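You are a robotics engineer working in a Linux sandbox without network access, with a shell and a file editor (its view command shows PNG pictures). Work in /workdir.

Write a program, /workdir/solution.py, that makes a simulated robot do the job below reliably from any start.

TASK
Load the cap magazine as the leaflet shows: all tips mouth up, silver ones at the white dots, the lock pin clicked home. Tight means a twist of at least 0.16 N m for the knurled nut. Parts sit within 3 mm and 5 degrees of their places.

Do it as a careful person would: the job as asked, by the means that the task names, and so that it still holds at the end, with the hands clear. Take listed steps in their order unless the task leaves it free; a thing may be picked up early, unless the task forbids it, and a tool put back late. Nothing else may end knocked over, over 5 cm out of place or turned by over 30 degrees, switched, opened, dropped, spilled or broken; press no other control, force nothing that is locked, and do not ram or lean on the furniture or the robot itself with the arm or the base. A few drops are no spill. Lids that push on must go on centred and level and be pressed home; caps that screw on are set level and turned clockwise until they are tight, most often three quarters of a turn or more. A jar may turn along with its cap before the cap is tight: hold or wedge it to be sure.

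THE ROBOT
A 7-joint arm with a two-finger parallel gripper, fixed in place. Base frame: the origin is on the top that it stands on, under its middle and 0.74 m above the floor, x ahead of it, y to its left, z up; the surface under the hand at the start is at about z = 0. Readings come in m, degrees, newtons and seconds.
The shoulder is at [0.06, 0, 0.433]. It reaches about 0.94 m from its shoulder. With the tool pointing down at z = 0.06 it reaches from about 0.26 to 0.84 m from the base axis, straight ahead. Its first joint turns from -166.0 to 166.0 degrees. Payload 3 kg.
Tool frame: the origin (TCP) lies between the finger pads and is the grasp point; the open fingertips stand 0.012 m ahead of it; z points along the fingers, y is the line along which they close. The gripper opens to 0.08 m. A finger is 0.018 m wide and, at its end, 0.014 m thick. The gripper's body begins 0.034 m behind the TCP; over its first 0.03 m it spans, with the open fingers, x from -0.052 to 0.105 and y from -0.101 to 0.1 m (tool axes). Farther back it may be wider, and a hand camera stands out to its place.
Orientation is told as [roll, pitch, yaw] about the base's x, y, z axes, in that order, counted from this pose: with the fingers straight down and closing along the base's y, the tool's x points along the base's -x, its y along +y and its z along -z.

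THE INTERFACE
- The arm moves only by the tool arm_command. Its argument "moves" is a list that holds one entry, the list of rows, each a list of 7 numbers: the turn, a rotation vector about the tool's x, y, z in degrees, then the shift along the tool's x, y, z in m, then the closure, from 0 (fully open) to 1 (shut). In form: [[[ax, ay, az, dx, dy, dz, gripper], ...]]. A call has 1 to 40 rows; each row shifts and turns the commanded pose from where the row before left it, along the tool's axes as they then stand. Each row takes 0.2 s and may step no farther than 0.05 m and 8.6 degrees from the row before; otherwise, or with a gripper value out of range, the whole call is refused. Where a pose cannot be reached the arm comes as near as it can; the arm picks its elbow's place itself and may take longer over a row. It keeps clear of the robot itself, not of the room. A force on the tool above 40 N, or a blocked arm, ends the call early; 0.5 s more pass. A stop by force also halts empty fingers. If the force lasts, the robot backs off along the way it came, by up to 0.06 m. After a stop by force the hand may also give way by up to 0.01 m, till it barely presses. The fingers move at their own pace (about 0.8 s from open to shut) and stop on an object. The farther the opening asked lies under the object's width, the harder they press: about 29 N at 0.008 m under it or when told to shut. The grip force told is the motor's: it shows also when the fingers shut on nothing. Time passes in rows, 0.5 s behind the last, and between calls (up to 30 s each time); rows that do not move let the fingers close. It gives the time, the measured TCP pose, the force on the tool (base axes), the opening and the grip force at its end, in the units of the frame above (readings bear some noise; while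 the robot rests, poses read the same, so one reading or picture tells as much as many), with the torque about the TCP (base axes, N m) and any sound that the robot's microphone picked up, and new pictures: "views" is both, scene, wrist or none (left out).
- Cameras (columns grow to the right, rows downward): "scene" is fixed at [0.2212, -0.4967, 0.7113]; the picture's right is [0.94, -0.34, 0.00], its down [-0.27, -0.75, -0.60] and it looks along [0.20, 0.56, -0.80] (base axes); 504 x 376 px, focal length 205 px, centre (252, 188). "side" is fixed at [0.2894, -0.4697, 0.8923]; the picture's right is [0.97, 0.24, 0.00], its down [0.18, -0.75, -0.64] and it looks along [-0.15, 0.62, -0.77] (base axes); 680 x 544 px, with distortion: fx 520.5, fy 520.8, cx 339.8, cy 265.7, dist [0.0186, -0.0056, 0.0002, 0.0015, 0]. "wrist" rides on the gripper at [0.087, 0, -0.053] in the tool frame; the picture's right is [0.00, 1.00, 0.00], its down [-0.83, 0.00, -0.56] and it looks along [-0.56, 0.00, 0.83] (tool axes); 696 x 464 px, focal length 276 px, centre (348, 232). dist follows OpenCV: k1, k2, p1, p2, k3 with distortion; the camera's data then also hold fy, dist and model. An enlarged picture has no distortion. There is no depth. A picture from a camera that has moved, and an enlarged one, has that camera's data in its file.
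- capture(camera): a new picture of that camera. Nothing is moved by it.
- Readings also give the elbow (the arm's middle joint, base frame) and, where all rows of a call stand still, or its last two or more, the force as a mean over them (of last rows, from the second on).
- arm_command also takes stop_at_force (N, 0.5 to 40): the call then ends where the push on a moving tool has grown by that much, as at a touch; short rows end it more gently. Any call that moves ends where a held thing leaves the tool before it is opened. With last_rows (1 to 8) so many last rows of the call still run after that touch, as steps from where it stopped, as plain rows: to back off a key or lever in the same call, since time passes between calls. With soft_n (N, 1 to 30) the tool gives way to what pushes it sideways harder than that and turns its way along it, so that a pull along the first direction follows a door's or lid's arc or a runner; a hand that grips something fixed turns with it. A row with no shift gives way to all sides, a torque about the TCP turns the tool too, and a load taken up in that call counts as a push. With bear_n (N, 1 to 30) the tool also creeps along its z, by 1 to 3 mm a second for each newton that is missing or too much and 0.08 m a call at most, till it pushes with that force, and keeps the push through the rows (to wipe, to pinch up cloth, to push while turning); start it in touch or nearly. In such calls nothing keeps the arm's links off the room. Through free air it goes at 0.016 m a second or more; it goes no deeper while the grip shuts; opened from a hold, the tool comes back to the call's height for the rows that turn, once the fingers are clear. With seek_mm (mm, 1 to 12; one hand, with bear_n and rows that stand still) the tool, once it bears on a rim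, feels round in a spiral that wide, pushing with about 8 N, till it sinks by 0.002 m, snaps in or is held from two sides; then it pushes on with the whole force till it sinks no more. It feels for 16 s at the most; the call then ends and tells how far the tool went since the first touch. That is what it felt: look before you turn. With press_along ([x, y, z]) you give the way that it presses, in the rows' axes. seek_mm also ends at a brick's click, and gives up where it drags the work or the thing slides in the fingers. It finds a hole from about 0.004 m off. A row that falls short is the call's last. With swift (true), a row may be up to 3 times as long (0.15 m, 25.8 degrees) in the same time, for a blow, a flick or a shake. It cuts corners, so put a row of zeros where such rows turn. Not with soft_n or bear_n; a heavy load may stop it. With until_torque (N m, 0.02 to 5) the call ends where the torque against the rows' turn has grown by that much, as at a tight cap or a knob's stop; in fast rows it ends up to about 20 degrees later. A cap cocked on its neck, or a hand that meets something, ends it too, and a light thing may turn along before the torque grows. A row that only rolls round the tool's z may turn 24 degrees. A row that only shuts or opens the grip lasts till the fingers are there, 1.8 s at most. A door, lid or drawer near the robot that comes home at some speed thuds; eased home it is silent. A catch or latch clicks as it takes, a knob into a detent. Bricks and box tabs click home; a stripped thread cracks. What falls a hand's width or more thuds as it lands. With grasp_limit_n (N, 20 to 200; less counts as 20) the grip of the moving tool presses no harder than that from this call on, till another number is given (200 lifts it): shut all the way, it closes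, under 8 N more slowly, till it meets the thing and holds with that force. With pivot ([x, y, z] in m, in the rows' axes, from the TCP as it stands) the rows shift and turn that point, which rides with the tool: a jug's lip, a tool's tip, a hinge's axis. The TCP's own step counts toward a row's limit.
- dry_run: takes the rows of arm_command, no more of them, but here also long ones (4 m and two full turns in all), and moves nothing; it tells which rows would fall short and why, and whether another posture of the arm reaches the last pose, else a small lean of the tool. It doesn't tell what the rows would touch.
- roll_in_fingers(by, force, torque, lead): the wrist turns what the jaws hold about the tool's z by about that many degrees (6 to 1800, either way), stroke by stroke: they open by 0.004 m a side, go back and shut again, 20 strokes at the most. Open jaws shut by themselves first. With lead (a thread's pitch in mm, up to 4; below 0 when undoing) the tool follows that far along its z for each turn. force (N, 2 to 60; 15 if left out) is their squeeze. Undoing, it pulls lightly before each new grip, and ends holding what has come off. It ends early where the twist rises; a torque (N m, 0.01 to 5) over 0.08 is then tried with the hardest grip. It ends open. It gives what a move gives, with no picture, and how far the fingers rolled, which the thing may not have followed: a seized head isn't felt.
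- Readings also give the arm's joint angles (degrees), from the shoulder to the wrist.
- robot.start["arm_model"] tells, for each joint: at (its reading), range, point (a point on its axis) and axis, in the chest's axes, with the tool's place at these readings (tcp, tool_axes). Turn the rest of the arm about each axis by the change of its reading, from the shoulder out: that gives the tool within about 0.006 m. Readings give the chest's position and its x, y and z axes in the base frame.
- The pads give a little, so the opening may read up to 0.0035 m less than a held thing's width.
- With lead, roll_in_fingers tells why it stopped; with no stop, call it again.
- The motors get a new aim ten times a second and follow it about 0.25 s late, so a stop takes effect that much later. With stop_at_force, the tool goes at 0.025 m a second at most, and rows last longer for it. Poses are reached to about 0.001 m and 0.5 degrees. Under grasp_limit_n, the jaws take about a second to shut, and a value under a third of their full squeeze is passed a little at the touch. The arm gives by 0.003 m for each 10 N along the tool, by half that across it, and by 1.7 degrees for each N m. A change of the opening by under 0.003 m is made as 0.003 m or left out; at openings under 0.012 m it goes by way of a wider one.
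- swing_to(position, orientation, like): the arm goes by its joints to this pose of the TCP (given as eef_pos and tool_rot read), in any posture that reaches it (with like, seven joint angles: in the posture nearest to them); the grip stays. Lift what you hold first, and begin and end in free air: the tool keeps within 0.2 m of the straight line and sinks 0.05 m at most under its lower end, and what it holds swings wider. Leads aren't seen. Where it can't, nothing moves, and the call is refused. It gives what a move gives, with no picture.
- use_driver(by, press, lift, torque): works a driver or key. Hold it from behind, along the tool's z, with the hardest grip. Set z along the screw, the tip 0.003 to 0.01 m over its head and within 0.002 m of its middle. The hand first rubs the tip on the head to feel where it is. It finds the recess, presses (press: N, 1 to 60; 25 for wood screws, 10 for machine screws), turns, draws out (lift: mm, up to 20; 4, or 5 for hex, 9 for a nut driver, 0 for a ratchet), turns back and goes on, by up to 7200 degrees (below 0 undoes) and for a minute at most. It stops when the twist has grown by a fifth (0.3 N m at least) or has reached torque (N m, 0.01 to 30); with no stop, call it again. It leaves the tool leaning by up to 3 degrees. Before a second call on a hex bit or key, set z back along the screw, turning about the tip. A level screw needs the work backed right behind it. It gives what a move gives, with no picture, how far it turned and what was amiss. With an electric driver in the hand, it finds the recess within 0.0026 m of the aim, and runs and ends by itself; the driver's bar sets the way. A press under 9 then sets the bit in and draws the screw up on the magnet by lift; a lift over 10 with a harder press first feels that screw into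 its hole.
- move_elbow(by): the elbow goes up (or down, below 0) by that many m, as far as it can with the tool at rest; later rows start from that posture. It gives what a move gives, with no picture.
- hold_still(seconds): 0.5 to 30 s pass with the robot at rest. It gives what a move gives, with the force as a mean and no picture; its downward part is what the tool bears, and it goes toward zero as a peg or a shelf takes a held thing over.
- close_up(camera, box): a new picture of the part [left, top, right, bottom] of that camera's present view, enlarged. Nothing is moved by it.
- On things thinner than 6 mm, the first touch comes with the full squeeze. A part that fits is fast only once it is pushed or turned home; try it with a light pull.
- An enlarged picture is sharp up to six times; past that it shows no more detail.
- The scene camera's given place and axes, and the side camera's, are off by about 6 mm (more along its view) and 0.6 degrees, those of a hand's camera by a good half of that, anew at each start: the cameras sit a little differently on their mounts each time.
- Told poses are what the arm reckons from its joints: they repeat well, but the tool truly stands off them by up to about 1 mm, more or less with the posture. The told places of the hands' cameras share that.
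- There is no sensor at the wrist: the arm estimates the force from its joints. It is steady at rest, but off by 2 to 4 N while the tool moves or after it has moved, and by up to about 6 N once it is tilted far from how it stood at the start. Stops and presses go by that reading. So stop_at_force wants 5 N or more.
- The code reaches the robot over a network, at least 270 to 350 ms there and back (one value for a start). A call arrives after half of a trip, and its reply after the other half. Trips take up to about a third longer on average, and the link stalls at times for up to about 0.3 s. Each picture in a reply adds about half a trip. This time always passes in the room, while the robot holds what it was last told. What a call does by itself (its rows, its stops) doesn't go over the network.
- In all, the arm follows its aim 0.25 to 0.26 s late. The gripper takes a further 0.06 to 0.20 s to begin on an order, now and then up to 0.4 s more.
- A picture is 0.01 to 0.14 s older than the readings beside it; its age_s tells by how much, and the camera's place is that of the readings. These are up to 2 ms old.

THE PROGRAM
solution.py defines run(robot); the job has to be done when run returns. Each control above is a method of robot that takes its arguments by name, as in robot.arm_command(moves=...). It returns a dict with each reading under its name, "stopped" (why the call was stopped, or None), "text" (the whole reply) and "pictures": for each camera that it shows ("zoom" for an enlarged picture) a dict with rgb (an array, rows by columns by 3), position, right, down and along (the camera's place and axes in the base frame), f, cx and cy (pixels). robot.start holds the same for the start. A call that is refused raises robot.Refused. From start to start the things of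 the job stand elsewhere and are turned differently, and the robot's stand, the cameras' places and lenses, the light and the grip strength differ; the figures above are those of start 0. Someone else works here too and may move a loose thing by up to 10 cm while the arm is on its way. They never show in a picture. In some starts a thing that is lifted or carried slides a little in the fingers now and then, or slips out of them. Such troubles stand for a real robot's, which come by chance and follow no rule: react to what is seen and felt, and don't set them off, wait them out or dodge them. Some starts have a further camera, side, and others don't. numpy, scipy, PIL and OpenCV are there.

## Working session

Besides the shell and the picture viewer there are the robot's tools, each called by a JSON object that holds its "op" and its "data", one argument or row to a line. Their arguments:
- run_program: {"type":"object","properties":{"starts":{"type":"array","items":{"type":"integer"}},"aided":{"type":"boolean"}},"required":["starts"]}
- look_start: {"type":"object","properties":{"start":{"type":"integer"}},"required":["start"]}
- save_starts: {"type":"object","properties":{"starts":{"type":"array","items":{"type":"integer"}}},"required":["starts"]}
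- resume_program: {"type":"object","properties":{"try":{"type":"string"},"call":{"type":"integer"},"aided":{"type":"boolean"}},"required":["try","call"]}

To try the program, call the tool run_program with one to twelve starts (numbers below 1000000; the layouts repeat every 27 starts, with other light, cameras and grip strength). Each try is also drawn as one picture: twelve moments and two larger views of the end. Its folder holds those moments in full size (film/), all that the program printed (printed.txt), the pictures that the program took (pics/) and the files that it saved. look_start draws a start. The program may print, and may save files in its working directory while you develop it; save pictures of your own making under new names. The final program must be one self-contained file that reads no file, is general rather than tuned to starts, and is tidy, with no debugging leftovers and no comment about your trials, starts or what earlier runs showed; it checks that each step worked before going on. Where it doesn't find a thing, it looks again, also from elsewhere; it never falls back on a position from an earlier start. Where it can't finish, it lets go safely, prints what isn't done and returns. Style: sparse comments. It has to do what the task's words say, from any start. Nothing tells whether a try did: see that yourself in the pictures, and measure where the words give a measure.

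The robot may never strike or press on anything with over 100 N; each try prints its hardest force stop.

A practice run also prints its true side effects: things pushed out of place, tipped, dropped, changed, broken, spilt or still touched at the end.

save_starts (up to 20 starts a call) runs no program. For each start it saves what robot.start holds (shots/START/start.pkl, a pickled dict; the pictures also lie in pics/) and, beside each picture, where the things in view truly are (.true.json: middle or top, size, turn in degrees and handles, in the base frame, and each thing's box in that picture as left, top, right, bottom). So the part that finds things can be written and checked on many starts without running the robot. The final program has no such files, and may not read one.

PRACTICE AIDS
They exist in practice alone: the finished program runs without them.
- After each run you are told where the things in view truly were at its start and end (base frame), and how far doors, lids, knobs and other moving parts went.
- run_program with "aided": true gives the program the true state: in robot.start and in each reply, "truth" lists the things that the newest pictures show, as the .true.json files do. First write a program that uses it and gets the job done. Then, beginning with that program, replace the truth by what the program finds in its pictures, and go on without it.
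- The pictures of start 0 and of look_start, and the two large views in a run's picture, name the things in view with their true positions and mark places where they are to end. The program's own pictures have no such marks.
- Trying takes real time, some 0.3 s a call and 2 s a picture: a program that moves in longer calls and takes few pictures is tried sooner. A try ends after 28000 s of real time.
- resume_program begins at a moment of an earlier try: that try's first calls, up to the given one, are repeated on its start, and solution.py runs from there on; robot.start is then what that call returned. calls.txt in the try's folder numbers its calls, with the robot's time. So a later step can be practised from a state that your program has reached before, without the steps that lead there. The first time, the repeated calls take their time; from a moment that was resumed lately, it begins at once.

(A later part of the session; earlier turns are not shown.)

```bash
cd /workdir && cat src/g_*.py
```

```text
# ---------------------------------------------------------------- finding things

SURE = 0.48
OFFSET_SPREAD = np.array([0.004, 0.004, 0.006, 0.006, 0.006, 0.006])
LEAFLET_FACE = np.array([[0.21, 0, 0], [0, 0.1565, 0.265]])
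ALL_WAYS = np.vstack([turn(2, np.linspace(0, 360, round(1 + 19 * np.sin(np.radians(pitch))), endpoint=False)) @ turn(1, pitch)
                      for pitch in range(0, 181, 18)])


def end_on(held):
    """1 if the camera looks along a held thing's axis, 0 if it looks across it."""
    return abs(unit(PAD - CAMERA_AT) @ held.R[:, 2])


class Sight:
    def __init__(self, arm, room):
        self.arm, self.room, self.camera = arm, room, Camera(arm.robot.start['pictures']['wrist'])

    def picture(self, p=None, radius=None):
        """A new picture, enlarged to that radius round p if one is given."""
        arm, camera = self.arm, self.camera
        if p is None:
            return Picture(arm.robot.capture(camera='wrist')['pictures']['wrist'], camera, arm.gap)
        d = ((p - arm.p) @ arm.R - camera.at) @ camera.axes - camera.offset[:3]
        focal = camera.f / max(d[2], 0.02)
        half = camera.size / 2 * np.clip(2 * radius * focal / camera.size[1], 1 / 6, 1)
        middle = np.clip(d[:2] * focal + camera.size / 2, half, camera.size - half)
        box = [int(round(x)) for x in (*middle - half, *middle + half)]
        return Picture(arm.robot.close_up(camera='wrist', box=box)['pictures']['zoom'], camera, arm.gap)

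    def fit(self, picture, kind, around, reach, axes=UPRIGHT, height=0.0, play=180):
        """The best pose near a place, with the origin at that height and these axes turned about the vertical: (quality, thing)."""
        step = np.clip(max(kind.radius / 12, reach / 12), 0.001, 0.004)
        period = kind.period if abs(axes[2, 2]) > 0.99 else 360
        span, pace = min(period / 2, play), min(np.degrees(1.4 * step / kind.extent), 8)
        turns = turn(2, np.arange(-(span // pace), span // pace + 1) * pace) @ axes
        centres = grid(at_height(around, height + (axes @ kind.middle)[2]), reach, step)
        _, p, R = match(picture, kind.shape, centres, turns, step, kind.middle)
        freedom = PLANAR if period else SLIDING
        _, p, R = refine([picture], kind.shape, p, R, freedom, (1.3 * step, 0.7 * step))
        if kind is WHEEL and span > 18:
            _, p, R = match(picture, kind.shape, p[None], R @ turn(2, POCKETS - 18), 0.001)
        quality, p, R = refine([picture], kind.shape, p, R, freedom, (0.001, 0.0007))
        return quality, Thing(kind, p, R)

    def tint(self, picture, thing):
        """Its middling brightness, its warmth where it is warmest and its middling greenness."""
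        mask = np.zeros(picture.rgb.shape[:2], np.uint8)
        body = thing.solids[0].corners
        picture.paint(mask, 0.8 * body + 0.2 * body.mean(0), 1)
        shown = mask * picture.clear > 0
        return np.diag(np.percentile(picture.colours[shown], (50, 75, 50), 0)) if shown.any() else np.full(3, np.nan)

    def named(self, picture, thing):
        """Whether its colour suits its kind; a tip gets the kind of its metal."""
        bright, warm, green = self.tint(picture, thing)
        if thing.kind.shape is TIP:
            thing.kind = COPPER if warm > 0.75 else SILVER
            return green > -0.35 if warm > 0.75 else bright > -0.9
        if thing.kind is PIN:
            return warm > 0.75 and green < -0.3
        return warm < 0.75 and (bright > -0.4 if thing.kind is COVER else bright < 0)

    def find_drum(self, picture):
        cell = 0.003
        g = np.arange(-0.6, 0.6, cell)
        places = at_height(picture.eye, 0.032) + np.stack([*np.meshgrid(g, g), np.zeros((len(g), len(g)))], -1)
        warm = picture.sample((picture.colours[..., 1] > 0.75).astype(np.float32), picture.project(places))
        r = length(np.stack(np.meshgrid(*[np.arange(-32, 33) * cell] * 2), -1))
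        inside, outside = r < 0.064, (r > 0.08) & (r < 0.096)
        score = cv2.filter2D(warm, -1, inside / inside.sum() - outside / outside.sum())
        for _ in range(3):
            spot = places.reshape(-1, 3)[score.argmax()]
            quality, drum = self.fit(self.picture(spot, 0.14), DRUM, spot, 0.018)
            if quality > 0.42:
                return drum
            score[apart(places, spot) < 0.06] = -1
        return None

    def find_wall(self, picture):
        """The wall stands along the table's edge behind the drum."""
        normals = heading(self.room.drum.yaw + 90 + np.arange(-15, 15.1, 0.5))
        depth = picture.ground(picture.table.astype(float), 0.0) @ normals.T
        edge = np.percentile(depth, 99.5, 0)
        inside = ((picture.table > 4) & (picture.table < picture.size - 4)).all(1)
        k = ((abs(depth[inside] - edge) < 0.005).sum(0) - 2 * abs(np.arange(len(normals)) - 30)).argmax()
        return slab(1, 2, 0, 2, (edge[k] + 1, 0)).placed(0 * UP, turn(2, bearing(normals[k])))

    def find_leaflet(self, picture):
        """The pose at which its face covers paper, and has the table round it: (score, thing)."""
        bright, warm, _ = np.moveaxis(picture.colours, 2, 0)
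        paper = np.where((bright > 0) & (warm > 0.3), 1.0, np.where(picture.odd, -0.2, -1.0))
        rim = [(x, 0) for x in np.linspace(-1, 1, 15)] + [(x, y) for x in (-1, 1) for y in np.linspace(0.05, 1, 10)]
        inward = np.array([(-x * (abs(x) == 1) / 0.21, (y == 0) / 0.308) for x, y in rim])
        drum = self.room.drum
        best = (-1, drum.p + 0.2 * drum.R[:, 1], drum.yaw)
        for reach, step, span, pace in ((0.4, 0.012, 48, 4), (0.018, 0.003, 5, 1)):
            field = cv2.GaussianBlur((paper * picture.clear).astype(np.float32), (0, 0), 0.4 * step * picture.scale(drum.p))
            places, found = grid(best[1], reach, step), []
            for yaw in best[2] + np.arange(-span, span + 1, pace):
                inner, outer = (picture.sample(field, picture.project(
                    places[:, None] + (rim + side * (0.003 + 0.7 * step) * inward) @ LEAFLET_FACE @ turn(2, yaw).T)) for side in (1, -1))
                score = np.minimum(inner, -outer).clip(0).mean(1) + 0.3 * inner.mean(1)
                found.append((score.max(), places[score.argmax()], yaw))
            best = max(found, key=lambda f: f[0])
        return best[0], Thing(LEAFLET, best[1], turn(2, best[2]))

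    def calibrate(self, views):
        """Fits the camera's offset and the drum's pose to views (picture, tool p, tool R); gives how many served."""
        drum, camera = self.room.drum, self.camera
        camera.at = np.mean([(picture.told_at - p) @ R for picture, p, R in views], 0)
        camera.axes = Rotation.from_matrix([R.T @ picture.told_axes for picture, _, R in views]).mean().as_matrix()
        marks = np.vstack([0.066 * heading(np.arange(0, 360, 60)) + 0.032 * UP, [POST_AT, 0, 0.05]])

        def misses(x):
            camera.offset = x[:6] * OFFSET_SPREAD
            drum.p, drum.R = start + x[6:8] @ (0.03 * np.eye(3)[:2]), turn(2, yaw + 4 * x[8])
            return np.concatenate([(picture.project(drum.p + marks @ drum.R.T) - uv).ravel() / picture.scale(drum.p) / spread
                                   for picture, uv, spread in sightings] + [x])

        start, yaw, x = drum.p, drum.yaw, np.zeros(9)
        for search in (0.02, 0.004):
            sightings = []
            for picture, _, _ in views:
                p, R = max((match(picture, DRUM.shape, grid(drum.p + dz * UP, search, 0.002), [drum.R], 0.002)
                            for dz in np.linspace(-0.6, 0.6, 7) * search), key=lambda found: found[0])[1:]
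                quality, p, R = refine([picture], DRUM.shape, p, R, ANY_WAY, (0.004, 0.003, 0.002, 0.001, 0.0007))
                if quality > 0.5:
                    sightings.append((picture, picture.project(p + marks @ R.T), 0.0004 + 0.002 * length(picture.eye - p)))
            x = least_squares(misses, x, loss='soft_l1', f_scale=2).x
            misses(x)
        return len(sightings)

    def scan(self):
        """Adds the things on the table that are in view and not yet known."""
        picture, room = self.picture(), self.room
        unknown = cv2.fillConvexPoly(np.zeros_like(picture.odd), cv2.convexHull(picture.table), 1) & (picture.clear > 0)
        unknown = cv2.erode(unknown, np.ones((7, 7), np.uint8)) & picture.odd
        for outline in cv2.findContours(unknown, cv2.RETR_LIST, cv2.CHAIN_APPROX_SIMPLE)[0]:
            if cv2.contourArea(outline) < np.pi * (0.013 * picture.f / picture.eye[2]) ** 2:
                cv2.drawContours(unknown, [outline], 0, 1, -1)

        def explain(solids, margin):
            mask = np.zeros_like(unknown)
            for s in solids:
                picture.paint(mask, s.corners, 1)
            unknown[cv2.dilate(mask, cv2.getStructuringElement(cv2.MORPH_ELLIPSE, (2 * margin + 1,) * 2)) > 0] = 0

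        explain(STAND + [s for t in room.fixed for s in t.solids], 4)
        explain([s for t in room.loose if t.kind is not CLUTTER for s in t.solids], 3)
        cell = 0.0015
        g = np.arange(-0.45, 0.45, cell)
        places = at_height(picture.eye, 0.012) + np.stack([*np.meshgrid(g, g), np.zeros((len(g), len(g)))], -1)
        pixels = picture.project(places)
        near = (apart(places, picture.eye) < 0.9 * picture.eye[2]) & (apart(places, SHOULDER) < 0.95)
        for block in room.all(LONG_BLOCK, SQUARE_BLOCK):
            self.scan_block(block)
        for _ in range(45):
            depth = cv2.distanceTransform(picture.sample(unknown, pixels) * near, cv2.DIST_L2, 5) * cell
            spot, radius = places.reshape(-1, 3)[depth.argmax()], depth.max()
            if radius < 0.0035:
                break
            thing = self.identify(spot, radius)
            if thing:
                self.add(thing)
                explain(thing.solids + (self.scan_block(thing) if thing.kind.name in HOLES else []), 3)
            elif 0.006 < radius < 0.03 and clearance(spot[None, None], room.solids(), beneath=False)[0] > 0.015:
                room.loose.append(Thing(CLUTTER, at_height(spot, 0), UPRIGHT))
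            explain([column(0.8 * radius if thing else 1.3 * radius, 0.011, 0.013, spot)], 1)

    def knows(self, thing):
        return any(t.kind.shape is thing.kind.shape and length(t.middle - thing.middle) < 0.012 for t in self.room.loose + self.room.fixed)

    def add(self, thing):
        """Enters a thing unless it is known already; it takes the place of what could not be named there."""
        room = self.room
        if not self.knows(thing):
            room.loose = [t for t in room.loose if t.kind is not CLUTTER or apart(t.p, thing.middle) > thing.kind.extent + 0.012]
            room.loose.append(thing)

    def identify(self, spot, radius):
        """The thing on the table that makes a patch of that radius, or None."""
        picture = self.picture(spot, 1.8 * radius + 0.025)
        kinds = [k for k in (WHEEL, SILVER, COVER, NUT, PIN, *BLOCKS)
                 if (0.012 if k is COVER else 0.4 * k.radius) < radius < 1.6 * k.radius + 0.005
                 and (k.shape is TIP or not any(t.kind is k for t in self.room.loose + self.room.fixed))]
        found = []
        for kind in kinds:
            reach = 0.012 + 0.4 * abs(kind.radius - radius) + 0.02 * (kind is LONG_BLOCK)
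            for rest in kind.rests:
                quality, thing = self.fit(picture, kind, spot, reach, *rest)
                if quality > SURE and self.named(picture, thing):
                    found.append((quality + 2 * min(kind.extent, 0.07) + 0.1 * (rest is kind.rests[0]), thing))
        return max(found, key=lambda f: f[0])[1] if found else None

    def locate(self, pictures, kind, around, reach):
        """A thing that may lie any way and on anything, from pictures taken from several sides; None if there is none."""
        room = self.room
        solids = [s for t in room.fixed + room.loose if t.kind not in (CLUTTER, LEAFLET) for s in t.solids
                  if s.distance(at_height(around, s.high[2])[None])[0] < reach]
        top = max([0] + [s.high[2] for s in solids])
        step, turns = 0.002, ALL_WAYS
        if kind.period:
            _, level = max((self.fit(pictures[0], kind, around, reach, UPRIGHT, z) for z in np.arange(0, top + 0.02, 0.012)),
                           key=lambda f: f[0])
            step, turns, solids = 0.003, np.vstack([leans(7, 14, 21) @ turn(2, yaw) @ level.R for yaw in (-3, 0, 3)]), []
            around, reach = level.middle, 0.015
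        places = np.vstack([grid(at_height(around, z), reach, step) for z in np.arange(0.004, top + 0.028, step)])
        places = places[clearance(places[:, None], solids) > 0.002]
        scores, axes = match_in_space(pictures, kind, places, turns, step)
        found = []
        for _ in range(4):
            k = scores.argmax()
            quality, p, R = refine(pictures, kind.shape, places[k] - axes[k] @ kind.middle, axes[k], ANY_WAY,
                                   (1.6 * step, step, 0.0015, 0.001, 0.0007))
            thing = Thing(kind, p, R)
            if quality > 0.55 and self.named(pictures[0], thing) and not self.knows(thing):
                found.append((quality, thing))
            scores[length(places - places[k]) < 0.007] = -1
        return self.rested(pictures[0], max(found, key=lambda f: f[0])[1]) if found else None

    def rested(self, picture, thing):
        """The thing measured anew as lying flat on the top under it, if it nearly does."""
        floor, axis = self.room.floor(thing.middle, thing.middle[2] + 0.001), thing.R[:, 2]
        for axes, height in thing.kind.rests:
            flat = swivel(axis, UP if axes is UPRIGHT else axis * [1, 1, 0])
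            if rotation_between(flat, UPRIGHT) < (2.5 if thing.kind.period else 7) and abs(thing.p[2] - floor - height) < 0.004:
                return self.fit(picture, thing.kind, thing.middle, 0.004, flat @ thing.R, floor + height, 4)[1]
        return thing

    def scan_block(self, block):
        """Adds the tips that stand in a block and gives their solids."""
        if apart(block.p, self.arm.p + self.arm.R @ CAMERA_AT) > 0.3:
            return []
        picture, solids = self.picture(block.middle, 0.075), []
        for hole in HOLES[block.kind.name]:
            tip = self.tip_at(picture, block.p + block.R @ np.array([*hole, 4]) / 1000)
            if tip:
                self.add(tip)
                solids += tip.solids
        return solids

    def tip_at(self, picture, p):
        """The tip that stands in a dark hole at p, if there is one; its rim is brighter than what lies round it."""
        quality, tip = self.fit(picture, SUNK_TIP, p, 0.003, UPRIGHT, p[2])
        circles = tip.p + 0.0228 * UP + np.multiply.outer([0.007, 0.0095], heading(np.arange(0, 360, 10)))
        rim, around = np.median(picture.sample(picture.colours, picture.project(circles)), 1)
        if quality > SURE and rim[0] > around[0] - 0.12 and rim[1] < 2:
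            return Thing(COPPER if self.tint(picture, tip)[1] > 0.75 else SILVER, tip.p, tip.R)
        return None

    def confirm(self, thing):
        """The thing as it is seen from close by, or None if it is not about there."""
        picture = self.picture(thing.middle, thing.kind.extent + 0.016)
        quality, seen = self.fit(picture, thing.kind, thing.middle, 0.009, thing.R, thing.p[2], 12)
        return seen if quality > SURE and self.named(picture, seen) and seen.kind is thing.kind else None

    def seated(self, goal):
        """The thing that is seen at its goal in the magazine, or None."""
        picture = self.picture(goal.middle, goal.kind.extent + 0.016)
        if goal.kind.shape is TIP:
            return self.tip_at(picture, goal.p)
        kind = SUNK_PIN if goal.kind is PIN else goal.kind
        _, seen = self.fit(picture, kind, goal.middle, 0.004, goal.R, goal.p[2], 12)
        quality, p, _ = refine([picture], kind.shape, seen.p, seen.R, LEVEL if kind.period else SHIFTING, (0.0015, 0.001, 0.0007))
        return Thing(goal.kind, at_height(seen.p, goal.p[2]), seen.R) if quality > 0.55 and length(p - goal.p) < 0.004 else None

    def nut_height(self, seat):
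        """How far the nut stands above its seat on the stud, or None if it is not there."""
        picture = self.picture(seat + 0.014 * UP, 0.04)
        _, p, R = match(picture, NUT.shape, seat + np.outer(np.arange(-0.003, 0.014, 0.0005), UP), [UPRIGHT], 0.001)
        quality, p, R = refine([picture], NUT.shape, p, R, SHIFTING * [0.1, 0.1, 1, 0, 0, 0], (0.0015, 0.001, 0.0007))
        return p[2] - seat[2] if quality > 0.35 and self.named(picture, Thing(NUT, p, R)) else None

    def drift(self, thing):
        """How far a part of the magazine appears from its place in this posture; notes how it has turned in its play."""
        kind = thing.kind
        picture = self.picture(thing.middle, kind.extent + 0.01)
        _, seen = self.fit(picture, kind, thing.middle, 0.004, self.room.drum.R, thing.p[2], 0 if kind is DRUM else 12)
        quality, p, R = refine([picture], kind.shape, seen.p, seen.R, LEVEL, (0.002, 0.0015, 0.001, 0.0007))
        if quality < SURE or length(p - thing.p) > 0.006:
            return 0 * UP
        if kind is not DRUM:
            thing.R = R
        return p - thing.p

    def hold(self, held):
        """How a thing sits in the fingers now (in the tool's axes), or None if it can't be made out."""
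        kind, arm = held.kind, self.arm
        picture = self.picture(arm.p + arm.R @ held.middle, 1.3 * kind.extent + 0.012)
        expected = held.moved(picture.tool_p, picture.tool_R)
        x, y, z = picture.tool_R.T
        ray = picture.tool_R @ unit(PAD - CAMERA_AT)
        freedom = ANY_WAY if kind.period else np.array([[*0.002 * z, 0, 0, 0], [*0.00015 * ray, 0, 0, 0], [*0.0003 * y, 0, 0, 0],
                                                        [0, 0, 0, *0.03 * y]])
        pivot = (PAD - held.p) @ held.R
        pitches = np.arange(-10, 11) * 1.5 if kind.period else np.arange(-10, 11) * 4 if end_on(held) < 0.9 else [0]
        turns = [spin(np.radians(pitch) * y) @ expected.R @ turn(2, yaw)
                 for pitch in pitches for yaw in ((-6, -3, 0, 3, 6) if kind.period else (0,))]
        places = grid(picture.tool_p + picture.tool_R @ PAD, 0.011, 0.001, np.array([x * bool(kind.period), z]))
        found = []
        for bonus, (p, R) in ((0.04, (expected.p, expected.R)), (0, match(picture, kind.shape, places, turns, 0.0012, pivot)[1:])):
            quality, p, R = refine([picture], kind.shape, p, R, freedom, (0.002, 0.0012, 0.0008, 0.0006))
            found.append((quality + bonus, Thing(kind, p, R)))
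        quality, seen = max(found, key=lambda f: f[0])
        return seen.seen_from(picture.tool_p, picture.tool_R) if quality > 0.4 else None
```

```bash
cd /workdir && cat src/h_*.py src/i_*.py
```

```text
# ---------------------------------------------------------------- choosing poses

WAYS_OUT = [0.035 * UP, 0.02 * UP] + [0.06 * h + z * UP for z in (0.035, 0.005) for h in heading(np.arange(0, 360, 45))]


class Approach:
    """A working pose of the tool; it is reached from posture by way of hover and above."""

    def __init__(self, p, R, above, hover, posture, cost):
        self.p, self.R, self.above, self.hover, self.posture, self.cost = p, R, above, hover, posture, cost


def approaches(solids, near, p, R, costs, gap, rise=0.0, load=None, margin=0.004):
    """The tool poses at which hand and arm keep clear, best first. load: the points of what is held there."""
    fingers = finger_points(gap)
    heights = np.linspace(0, rise, 4 if rise else 1)
    finger_room = np.min([clearance(place_points(fingers, p + h * UP, R), solids, beneath=False) for h in heights], 0)
    hand_room = np.min([clearance(place_points(HAND, p + h * UP, R), solids) for h in heights]
                       + [clearance(place_points(CAMERA_BODY, p, R), STAND) - 0.009], 0)
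    costs = costs + 5000 * np.maximum(0.007 - finger_room, 0) + 1500 * np.maximum(0.018 - hand_room, 0)
    queue = [(costs[i], i, None) for i in np.nonzero((finger_room > 0.3 * margin) & (hand_room > margin))[0]]
    heapq.heapify(queue)
    while queue:
        cost, i, approach = heapq.heappop(queue)
        if approach:
            yield approach
            continue
        q, effort = best_posture(p[i], R[i], solids, near)
        if q is None:
            continue
        above, way, posture = p[i] + rise * UP, 0 * UP, q
        if rise:
            way, posture = way_out(solids, q, above, R[i], np.vstack([fingers, HAND]), None if load is None else load + rise * UP)
        if posture is not None:
            cost += effort + 200 * length(way[:2])
            heapq.heappush(queue, (cost, i, Approach(p[i], R[i], above, above + way, posture, cost)))


def way_out(solids, q, p, R, points, load):
    points = place_points(points, p, R)
    if load is not None:
        points = np.vstack([points, load])
    at_first = clearance(points[None], solids)[0]
    ends = np.array(WAYS_OUT)[:, None]
    room = np.min([clearance(points + share * ends, solids) + 0.008 * (1 - share) for share in (0.25, 0.5, 0.75, 1)], 0)
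    ease = np.minimum(np.minimum(room, 0.012), clearance(points + ends, STAND) / 3)
    for k in np.argsort(-ease, kind='stable')[:4]:
        if room[k] > max(min(at_first - 0.001, 0.008), 0.002):
            posture = best_posture(p + WAYS_OUT[k], R, solids, q, 0.6)[0]
            if posture is not None and abs(posture - q).max() < 45:
                return WAYS_OUT[k], posture
    return 0 * UP, None


def viewpoints(target, distance, yaw):
    """Tool poses that see the target in the middle of the part of the picture that the fingers leave free."""
    leans = [0 * UP] + [np.radians(a) * h for a in (12, 24, 36) for h in heading(np.arange(0, 360, 45))]
    options = [(spin(lean), offset) for lean in leans for offset in range(-180, 180, 20)]
    R = np.array([L @ attitude(yaw + offset, 22) for L, offset in options])
    p = np.array([target + distance * L[:, 2] for L, _ in options]) - R @ CAMERA_AT
    return p, R, np.array([angle_between(L[:, 2], UP) + 0.4 * abs(offset) for L, offset in options])


# Heights along a thing's axis: where the pads go when it stands and when it lies, and the top that lies under them.
GRIPS = {WHEEL: (0.02, 0, 0.0132), COVER: (0.012, 0, 0.004), NUT: (0.0142, 0, 0), SILVER: (0.0235, 0.019, 0),
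         COPPER: (0.0235, 0.019, 0), PIN: (0.0125, 0.0125, 0)}
WIDTHS = {WHEEL: 0.03, COVER: 0.03, NUT: 0.03, SILVER: 0.016, COPPER: 0.016, PIN: 0.016}


def finger_depth(R):
    """How far the fingers reach below the tool's origin."""
    return -(R[..., 2, :] @ finger_points(0.016).T).min(-1)


def by_its_ends(held):
    return abs(held.R[1, 2]) > 0.7


def grip_width(held):
    return np.ptp(held.kind.corners[:, 2]) if by_its_ends(held) else WIDTHS[held.kind]


def gripped(thing, p, R):
    """The thing in the tool's axes, once the pads have drawn it to the middle and turned it square."""
    held = thing.seen_from(p, R)
    axis = held.R[:, 2]
    level = held.kind.corners[:, 2]
    pivot = held.p + axis * ((level.min() + level.max()) / 2 if by_its_ends(held) else (PAD - held.p) @ axis)
    squared = swivel(axis, axis * ([0, 1, 0] if by_its_ends(held) else [1, 0, 1]))
    axes = squared @ held.R
    if not held.kind.period:
        x = UP if by_its_ends(held) else np.cross([0, 1, 0], axes[:, 2])
        axes = np.stack([x, np.cross(axes[:, 2], x), axes[:, 2]], 1)
    return Thing(held.kind, pivot * [1, 0, 1] + squared @ (held.p - pivot), axes)


def serves(held):
    """The nut has to be held level, and the pin so that the camera sees its shaft."""
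    if held.kind is NUT:
        return angle_between(held.R[:, 2], -UP) < 8
    return not by_its_ends(held) and (held.kind is not PIN or end_on(held) < 0.6)


def combinations(*choices):
    return np.reshape(np.meshgrid(*choices), (len(choices), -1))


class Planner:
    def __init__(self, arm, room):
        self.arm, self.room, self.refused = arm, room, []

    def dislike(self, p, R):
        return sum((length(p - at) < 0.03) * (30 * (off < 18) + 1000 * (off < 3))
                   for at, axes in self.refused for off in [rotation_between(R, axes)])

    def grips(self, thing):
        """The ways to grip a thing, best first."""
        kind, axis = thing.kind, thing.R[:, 2]
        standing, lying, deck = GRIPS[kind]
        floor = self.room.floor(thing.middle, thing.middle[2] + 0.004, thing)
        load = np.vstack([s.corners for s in thing.solids])

        def options(level, yaw, tilt, aside, costs, width):
            R = attitude(yaw, tilt)
            p = thing.p + level * axis - R @ PAD + np.reshape(aside, (-1, 1)) * heading(yaw)
            p[:, 2] = np.maximum(p[:, 2], floor + 0.0015 + finger_depth(R))
            return approaches(self.room.solids(thing), self.arm.q, p, R, costs + self.dislike(p, R), width + 0.014, 0.03, load)

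        if abs(axis[2]) > 0.5:
            yaw, tilt, higher = combinations(np.arange(0, 360, 10), (0, 12, -12, 24, -24, -29, 35, -33, 42, 47, 51, 55), (0, 1))
            floor = max(floor, thing.p[2] + deck * (axis[2] > 0))
            level = (standing if axis[2] > 0 else 0.004) + np.sign(axis[2]) * higher * 0.0001 * abs(tilt)
            return options(level[:, None], yaw, tilt, 0, 1.2 * abs(tilt) + 10 * (tilt != 0) + 15 * higher, WIDTHS[kind])
        side, skew, tilt, aside = combinations((0, 180), (0, 7, -7, 14, -14, 24, -24), (0, 15, -15, 28, -28, 36, 41, 46, 51),
                                               (0, 0.005, -0.005))
        costs = 1.5 * np.minimum(abs(tilt), 2 * abs(tilt - 46)) + 3 * abs(skew) + 6000 * abs(aside)
        ends = kind.corners[:, 2].min(), kind.corners[:, 2].max()
        return heapq.merge(options(lying, bearing(axis) + side + skew, tilt, aside, costs, WIDTHS[kind]),
                           options(np.mean(ends), bearing(axis) + side + skew + 90, tilt, aside, costs + 90, np.ptp(ends)),
                           key=lambda grip: grip.cost)

    def tool_for(self, held, goal, spins):
        """The tool poses that put a held thing at its goal, and by how much the fingers keep it above that."""
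        R = goal.R @ turn(2, spins) @ held.R.T
        p = goal.p - R @ held.p
        short = 0 * spins
        if held.kind.shape is TIP or goal.p[2] < WHEEL_SEAT - 0.001:
            floor = self.room.floor(goal.middle, goal.middle[2] + 0.004)
            short = np.maximum(floor + (0.003 if floor else 0.0012) + finger_depth(R) - p[:, 2], 0)
        return p + short[:, None] * UP, R, short

    def puts(self, held, goal, near):
        """The ways to bring a held thing to its goal, best first."""
        p, R, short = self.tool_for(held, goal, np.zeros(1) if held.kind.period else np.arange(0, 360, 10))
        on_shaft = apart(goal.p, self.room.drum.p) < 0.01
        rise = STUD_TOP + 0.008 - goal.p[2] if on_shaft else 0.036
        load = np.vstack([s.corners for s in goal.solids])
        ok = short < short.min() + 0.002
        return approaches(self.room.solids(), near, p[ok], R[ok], self.dislike(p[ok], R[ok]) + 2000 * short[ok],
                          grip_width(held) + 0.008, rise, load)

    def transfer(self, thing, goal):
        """The best grip with which a thing can be brought to its goal in one go: (cost, grip)."""
        best, known = (np.inf, None), {}
        for grip in itertools.islice(self.grips(thing), 150):
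            if grip.cost > best[0] - 8:
                break
            held = gripped(thing, grip.p, grip.R)
            key = tuple(held.R.round(2).ravel())
            if key not in known:
                known[key] = next(self.puts(held, goal, grip.posture), None) if serves(held) else None
            if known[key]:
                best = min(best, (grip.cost + known[key].cost + 60 * max(end_on(held) - 0.6, 0), grip), key=lambda b: b[0])
        return best

    def free_spots(self, kind):
        """Free places on the table within easy reach, the nearest first."""
        spots = grid(at_height(self.room.drum.p, 0), 0.5, 0.025)
        inside = np.array([cv2.pointPolygonTest(self.room.table, (x, y), True) for x, y, _ in spots.tolist()])
        spots = spots[(inside > 0.1) & (abs(apart(spots, SHOULDER) - 0.5) < 0.2)]
        solids = [s for s in self.room.solids() if s is not TABLE]
        room = np.min([clearance((spots + z * UP)[:, None], solids, cap=0.2) for z in (0.003, 0.08)], 0) - kind.extent
        cost = apart(spots, self.arm.p) + abs(apart(spots, SHOULDER) - 0.47) + 8 * np.maximum(0.1 - room, 0)
        chosen = []
        for k in np.argsort(cost):
            if room[k] > 0.02 and all(apart(spots[k], c) > 0.08 for c in chosen):
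                chosen.append(spots[k])
        return chosen[:8]


# ---------------------------------------------------------------- the job

STATIONS = [(-0.33, -0.06), (0, -0.06), (0.3, -0.06), (0.3, -0.25), (0, -0.27), (-0.33, -0.25), (-0.3, 0.15), (0.3, 0.15),
            (0, 0.1), (-0.55, -0.05), (0.55, -0.05)]


class Job:
    def __init__(self, robot):
        self.arm, self.room = Arm(robot), Room()
        self.sight, self.planner = Sight(self.arm, self.room), Planner(self.arm, self.room)
        self.rng = np.random.default_rng(0)
        self.held = None

    def travel(self, posture, *more):
        points = [HAND, finger_points(self.arm.gap)] + [s.corners for s in (self.held.solids if self.held else ())]
        for q in route(self.arm.q, posture, np.vstack(points), self.room.solids() + list(more), self.rng):
            if not self.arm.swing(q):
                raise (OutOfReach if 'out of reach' in (self.arm.stopped or 'out of reach') else Trouble)('the arm was stopped on its way')

    def stand_at(self, p, R, costs, *more):
        for spot in approaches(self.room.solids() + list(more), self.arm.q, p, R, costs, self.arm.gap, margin=0.02):
            self.travel(spot.posture, *more)
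            return self.arm.rest()
        raise Trouble('no place to look from')

    def look_round(self):
        """Finds the drum, the wall and the leaflet."""
        arm, room, sight = self.arm, self.room, self.sight
        arm.closure = 1.0
        arm.move(at_height(arm.p, max(arm.p[2], 0.42)), step=0.04)
        unseen = slab(2, 2, 0, 0.3)
        for direction, radius in ((20, 0.3), (-30, 0.3), (65, 0.3), (0, 0.36), (-75, 0.3), (110, 0.3)):
            R = attitude(direction, 15)
            eye = at_height(SHOULDER, 0.6) + radius * heading(direction)
            self.travel(best_posture(eye - R @ CAMERA_AT, R, room.solids() + [unseen], arm.q)[0], unseen)
            arm.rest()
            picture = sight.picture()
            room.drum = sight.find_drum(picture)
            if room.drum:
                break
        else:
            raise Trouble('the drum was not found')
        room.fixed.append(room.drum)
        wall = sight.find_wall(picture)
        self.stand_at(*viewpoints(room.drum.p + 0.08 * room.drum.R[:, 1], 0.58, room.drum.yaw + 90), unseen, wall)
        picture, first = sight.picture(), picture
        room.furniture.append(sight.find_wall(picture))
        room.table = cv2.convexHull(picture.ground(picture.table.astype(float), 0.0)[:, :2].astype(np.float32))
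        score, leaflet = max(sight.find_leaflet(first), sight.find_leaflet(picture), key=lambda f: f[0])
        if score > 0.25:
            room.fixed.append(leaflet)

    def calibrate(self):
        """Finds how the camera sits on the hand, and the drum's exact place, from views all round it."""
        arm, drum = self.arm, self.room.drum
        views = [(self.sight.picture(drum.middle, 0.11), arm.p, arm.R)]
        offsets = np.arange(-40, 41, 10)
        outward = bearing(drum.p - SHOULDER)
        for yaw, height, tilt in ((0, 0.2, 15), (0, 0.125, 0), (80, 0.125, 0), (-140, 0.125, 0), (-70, 0.125, 0), (-70, 0.2, 15)):
            try:
                self.stand_at(np.tile(at_height(drum.p, height), (len(offsets), 1)), attitude(outward + yaw + offsets, tilt), abs(offsets) / 2)
            except Trouble:
                continue
            views.append((self.sight.picture(drum.middle, 0.11), arm.p, arm.R))
        if self.sight.calibrate(views) < 4:
            raise Trouble('the drum could not be measured')

    def survey(self):
        """Finds the loose things anew."""
        room, drum = self.room, self.room.drum
        for k, place in enumerate(STATIONS):
            target = drum.p + drum.R[:, :2] @ place
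            if apart(target, SHOULDER) < 0.9:
                self.stand_at(*viewpoints(target, 0.47, drum.yaw + 90))
                self.sight.scan()
            if k >= 2 and not room.missing():
                break

    def inspect(self):
        """Finds what sits in the magazine."""
        room, sight = self.room, self.sight
        self.stand_at(*viewpoints(room.drum.middle, 0.22, room.drum.yaw + 90))
        wheel = room.seated(WHEEL)
        if wheel and not room.seated(COVER):
            sight.drift(wheel)
            room.fixed = [t for t in room.fixed if t.kind.shape is not TIP]
        for goal in self.to_do():
            if goal.kind.shape is not TIP and goal.kind is not self.to_do()[0].kind:
                break
            seen = sight.seated(goal)
            if seen:
                (room.fixed if seen.kind is goal.kind else room.loose).append(seen)

    def take_stock(self):
        if self.holding():
            self.set_down()
        self.arm.set_gap(0)
        self.room.loose = []
        self.inspect()
        self.survey()

    # ------------------------------------------------------------ handling

    def come_above(self, approach, landmark=None):
        """Gives how far the landmark appears from its place on arrival."""
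        arm = self.arm
        way = [(p, approach.R) for p in (approach.hover, approach.above, approach.p)]
        try:
            self.travel(approach.posture)
            if not arm.reaches(way):
                raise OutOfReach('the arm does not reach that pose')
        except OutOfReach:
            self.planner.refused.append((approach.p, approach.R))
            raise
        drift = 0 * UP
        if landmark:
            arm.rest()
            drift = self.sight.drift(landmark)
        if not arm.follow(way[:2], stop_at_force=10) and not arm.feel(approach.above, 10):
            arm.move(approach.hover)
            raise Trouble('the hand met something')
        return drift

    def leave(self, approach):
        self.arm.follow([(at_height(self.arm.aim, approach.above[2]), self.arm.axes), (approach.hover, self.arm.axes)])

    def close_on(self, thing, grip):
        """From above a thing, looks at it once more and shuts the fingers on it."""
        arm, width = self.arm, grip_width(gripped(thing, grip.p, grip.R))
        seen = self.sight.confirm(thing)
        if not seen:
            raise Trouble(f'the {thing.kind.name} is no longer where it was')
        twist = seen.R @ thing.R.T if thing.kind.period or abs(thing.R[2, 2]) < 0.5 else np.eye(3)
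        p, R = seen.p + twist @ (grip.p - thing.p), twist @ grip.R
        thing.p, thing.R = seen.p, seen.R
        if length(p - grip.p) > 0.004 or rotation_between(R, grip.R) > 5:
            raise Again(f'the {thing.kind.name} has shifted')
        arm.set_gap(width + 0.014)
        arm.move(at_height(p, p[2] + 0.024), R)
        if not arm.feel(p) and arm.p[2] > p[2] + 0.003:
            self.planner.refused.append((grip.p, grip.R))
            raise Trouble(f'the fingers met something beside the {thing.kind.name}')
        arm.set_gap(0)
        arm.rest()
        if not width - 0.004 < arm.gap < width + 0.002:
            arm.set_gap(width + 0.014)
            self.planner.refused.append((grip.p, grip.R))
            raise Trouble(f'the {thing.kind.name} was not gripped well')

    def take(self, thing, grip):
        arm = self.arm
        arm.set_gap(grip_width(gripped(thing, grip.p, grip.R)) + 0.014)
        self.come_above(grip)
        try:
            self.close_on(thing, grip)
            self.room.loose.remove(thing)
            self.held = gripped(thing, arm.p, arm.R)
        finally:
            self.leave(grip)
        self.check_hold()

    def holding(self):
        self.arm.rest()
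        if self.held and self.arm.gap < 0.4 * grip_width(self.held):
            self.held = None
        return self.held is not None

    def check_hold(self):
        kind = self.held.kind
        if not self.holding():
            raise Trouble(f'the {kind.name} slipped out of the fingers')
        self.held = self.sight.hold(self.held) or self.held

    def let_go(self, approach):
        self.arm.set_gap(self.arm.gap + 0.009)
        self.held = None
        self.arm.move(at_height(self.arm.aim, approach.above[2]))

    def line_up(self, goal, approach, height):
        """Brings what is held over its goal, the way it sits in the fingers now; gives the tool's place at the goal."""
        self.check_hold()
        p, R, _ = self.planner.tool_for(self.held, goal, np.zeros(1) if goal.kind.period else np.arange(0, 360, 0.5))
        k = rotation_between(R, approach.R).argmin()
        if rotation_between(R[k], approach.R) > 8 or length(p[k] - approach.p) > 0.01:
            raise Again(f'the {goal.kind.name} has slid in the fingers')
        self.arm.settle(p[k] + height * UP, R[k])
        return self.arm.aim - height * UP

    def set_down(self, goal=None):
        """Puts what is held on a free part of the table, if possible so that it can be brought to the goal from there."""
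        self.check_hold()
        held, planner = self.held, self.planner
        rests = held.kind.rests[:1 if held.kind is PIN else 2]
        options = (Thing(held.kind, spot + height * UP, turn(2, yaw) @ axes)
                   for spot in planner.free_spots(held.kind) for axes, height in rests
                   for yaw in (range(0, 360, 20) if held.kind.period or axes is LYING else (0,)))
        best = (np.inf, None, None)
        for tried, thing in enumerate(options):
            put = next(planner.puts(held, thing, self.arm.q), None)
            if put and put.cost < best[0]:
                onward = min(planner.transfer(thing, goal)[0], 400) if goal else 0
                best = min(best, (put.cost + onward, thing, put), key=lambda b: b[0])
            if best[0] < 70 + 3 * tried:
                break
        _, thing, put = best
        if not put:
            raise Trouble(f'no place to put the {held.kind.name} down')
        self.come_above(put)
        try:
            self.arm.feel(self.line_up(thing, put, 0.02))
            self.let_go(put)
            self.room.loose.append(thing)
        finally:
            self.leave(put)

    def fetch(self, goal):
        """Takes a thing of the goal's kind and gives the approach to the goal."""
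        planner = self.planner
        if not self.held:
            graspable = [(next(planner.grips(t), None), t) for t in self.room.all(goal.kind)]
            graspable = sorted((g for g in graspable if g[0]), key=lambda g: g[0].cost + 100 * (g[1].R[2, 2] < 0.5))
            if not graspable:
                raise Trouble(f'no {goal.kind.name} can be taken')
            grip, thing = graspable[0]
            self.take(thing, planner.transfer(thing, goal)[1] or grip)
        put = next(planner.puts(self.held, goal, self.arm.q), None) if serves(self.held) else None
        if not put:
            self.set_down(goal)
            raise Again(f'the {goal.kind.name} needs another grip')
        return put

    def sink(self, p, force, width, slack):
        """Lowers what is held to p, feeling round for the way in if it catches; True if it got within slack of p."""
        arm = self.arm
        arm.feel(p)
        if arm.p[2] > p[2] + slack and self.holding():
            arm.seek(force, width)
            arm.feel(at_height(arm.aim, p[2]))
        if not self.holding():
            raise Trouble('a part slipped out of the fingers')
        return arm.p[2] < p[2] + slack and apart(arm.p, p) < 0.006

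    # ------------------------------------------------------------ the steps

    def seat(self, goal, put):
        """The wheel or the cover onto the shaft, or a tip into its pocket."""
        p = self.line_up(goal, put, put.above[2] - put.p[2] - 0.004)
        if not self.sink(p, 10, 4, 0.003):
            raise Again(f'the {goal.kind.name} does not go in')
        self.let_go(put)

    def straighten_wheel(self):
        """Turns the wheel back to the middle of its play."""
        arm, wheel = self.arm, self.room.seated(WHEEL)
        for _ in range(3):
            grip = next(self.planner.grips(wheel), None) if abs(wrap(self.room.drum.yaw - wheel.yaw)) > 2.5 else None
            if not grip:
                return
            arm.set_gap(WIDTHS[WHEEL] + 0.014)
            self.come_above(grip)
            try:
                self.close_on(wheel, grip)
                back = self.room.drum.R @ wheel.R.T
                arm.move(wheel.p + back @ (arm.aim - wheel.p), back @ arm.axes)
                self.let_go(grip)
                self.sight.drift(wheel)
            finally:
                self.leave(grip)

    def screw_on(self, goal, put):
        arm = self.arm
        p = self.line_up(goal, put, put.above[2] - put.p[2] - 0.004)
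        if not self.sink(p + 0.006 * UP, 8, 3, 0.004):
            raise Again('the nut does not go onto the stud')
        centre = arm.p + arm.R @ self.held.middle
        arm.set_gap(WIDTHS[NUT] + 0.008)
        self.held = None
        arm.settle(at_height((centre + goal.p) / 2, centre[2] + 0.0068), swivel(arm.R[:, 2], -UP) @ arm.R)
        for _ in range(7):
            arm.roll(1800, 0.35)
            if arm.stopped:
                break
        tight = 'torque asked' in arm.text
        self.let_go(put)
        if not tight:
            raise Trouble('the nut does not get tight')

    def push_pin(self, goal, put):
        arm, cover = self.arm, self.room.seated(COVER)
        p = self.line_up(goal, put, 0.026)
        astray = POST_AT * (cover.R - self.room.drum.R)[:, 0]
        if length(astray) > 0.001:
            arm.move(arm.aim + astray)
            if arm.feel(p + astray + 0.0165 * UP):
                arm.move(p + 0.0165 * UP, step=0.002)
        if not self.sink(p + 0.008 * UP, 12, 3, 0.003):
            raise Again('the pin does not go into the post')
        for force in (20, 28):
            arm.move(at_height(arm.aim, p[2] - 0.006), step=0.002, stop_at_force=force)
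            if 'snap' in arm.text or 'click' in arm.text:
                break
        else:
            if arm.move(at_height(arm.aim, p[2] + 0.01), step=0.002, stop_at_force=14):
                raise Again('the pin has not clicked home')
        arm.move(at_height(arm.aim, arm.p[2] + 0.001))
        self.let_go(put)

    def install(self, goal):
        room, kind = self.room, goal.kind
        if kind is COVER and not self.held:
            self.inspect()
            if self.to_do()[0].kind is not COVER:
                raise Trouble('a pocket is not filled as it should be')
            self.straighten_wheel()
        put = self.fetch(goal)
        drift = self.come_above(put, room.seated(COVER) or room.seated(WHEEL) or room.drum)
        goal = self.to_do()[0]
        try:
            {NUT: self.screw_on, PIN: self.push_pin}.get(kind, self.seat)(goal.moved(drift, UPRIGHT), put)
            seen = self.sight.seated(goal.moved(drift, UPRIGHT))
        finally:
            self.leave(put)
        if not seen or seen.kind is not kind:
            raise Trouble(f'the {kind.name} is not seen in its place')
        room.fixed.append(Thing(kind, goal.p, seen.R))

    def goals(self):
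        drum = self.room.drum
        wheel, cover, nut, pin = (Thing(kind, np.array(p), UPRIGHT).moved(drum.p, drum.R) for kind, p in (
            (WHEEL, (0, 0, WHEEL_SEAT)), (COVER, (0, 0, COVER_SEAT)), (NUT, (0, 0, NUT_SEAT)), (PIN, (POST_AT, 0, PIN_SEAT))))
        pockets = [(SILVER, a) for a in DOTTED] + [(COPPER, a) for a in POCKETS if a not in DOTTED]
        turned = (self.room.seated(WHEEL) or wheel).R
        tips = [Thing(kind, wheel.p + POCKET_RING * turned @ heading(a), UPRIGHT) for kind, a in pockets]
        return [wheel, *tips, cover, nut, pin]

    def to_do(self):
        return [g for g in self.goals() if not any(t.kind is g.kind and length(t.p - g.p) < 0.012 for t in self.room.fixed)]

    def work(self):
        self.look_round()
        self.calibrate()
        self.survey()
        setbacks, lost = 0, False
        while self.to_do():
            try:
                if lost:
                    self.take_stock()
                    lost = False
                else:
                    self.install(self.to_do()[0])
                    setbacks = 0
            except Trouble as trouble:
                setbacks += 1
                if setbacks > 9:
                    raise
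                lost = lost or setbacks % 4 == 0 or not isinstance(trouble, Again)


def run(robot):
    job = Job(robot)
    try:
        job.work()
    except Trouble as trouble:
        print('Stopped:', trouble)
    job.arm.move(job.arm.aim + 0.08 * UP)
```

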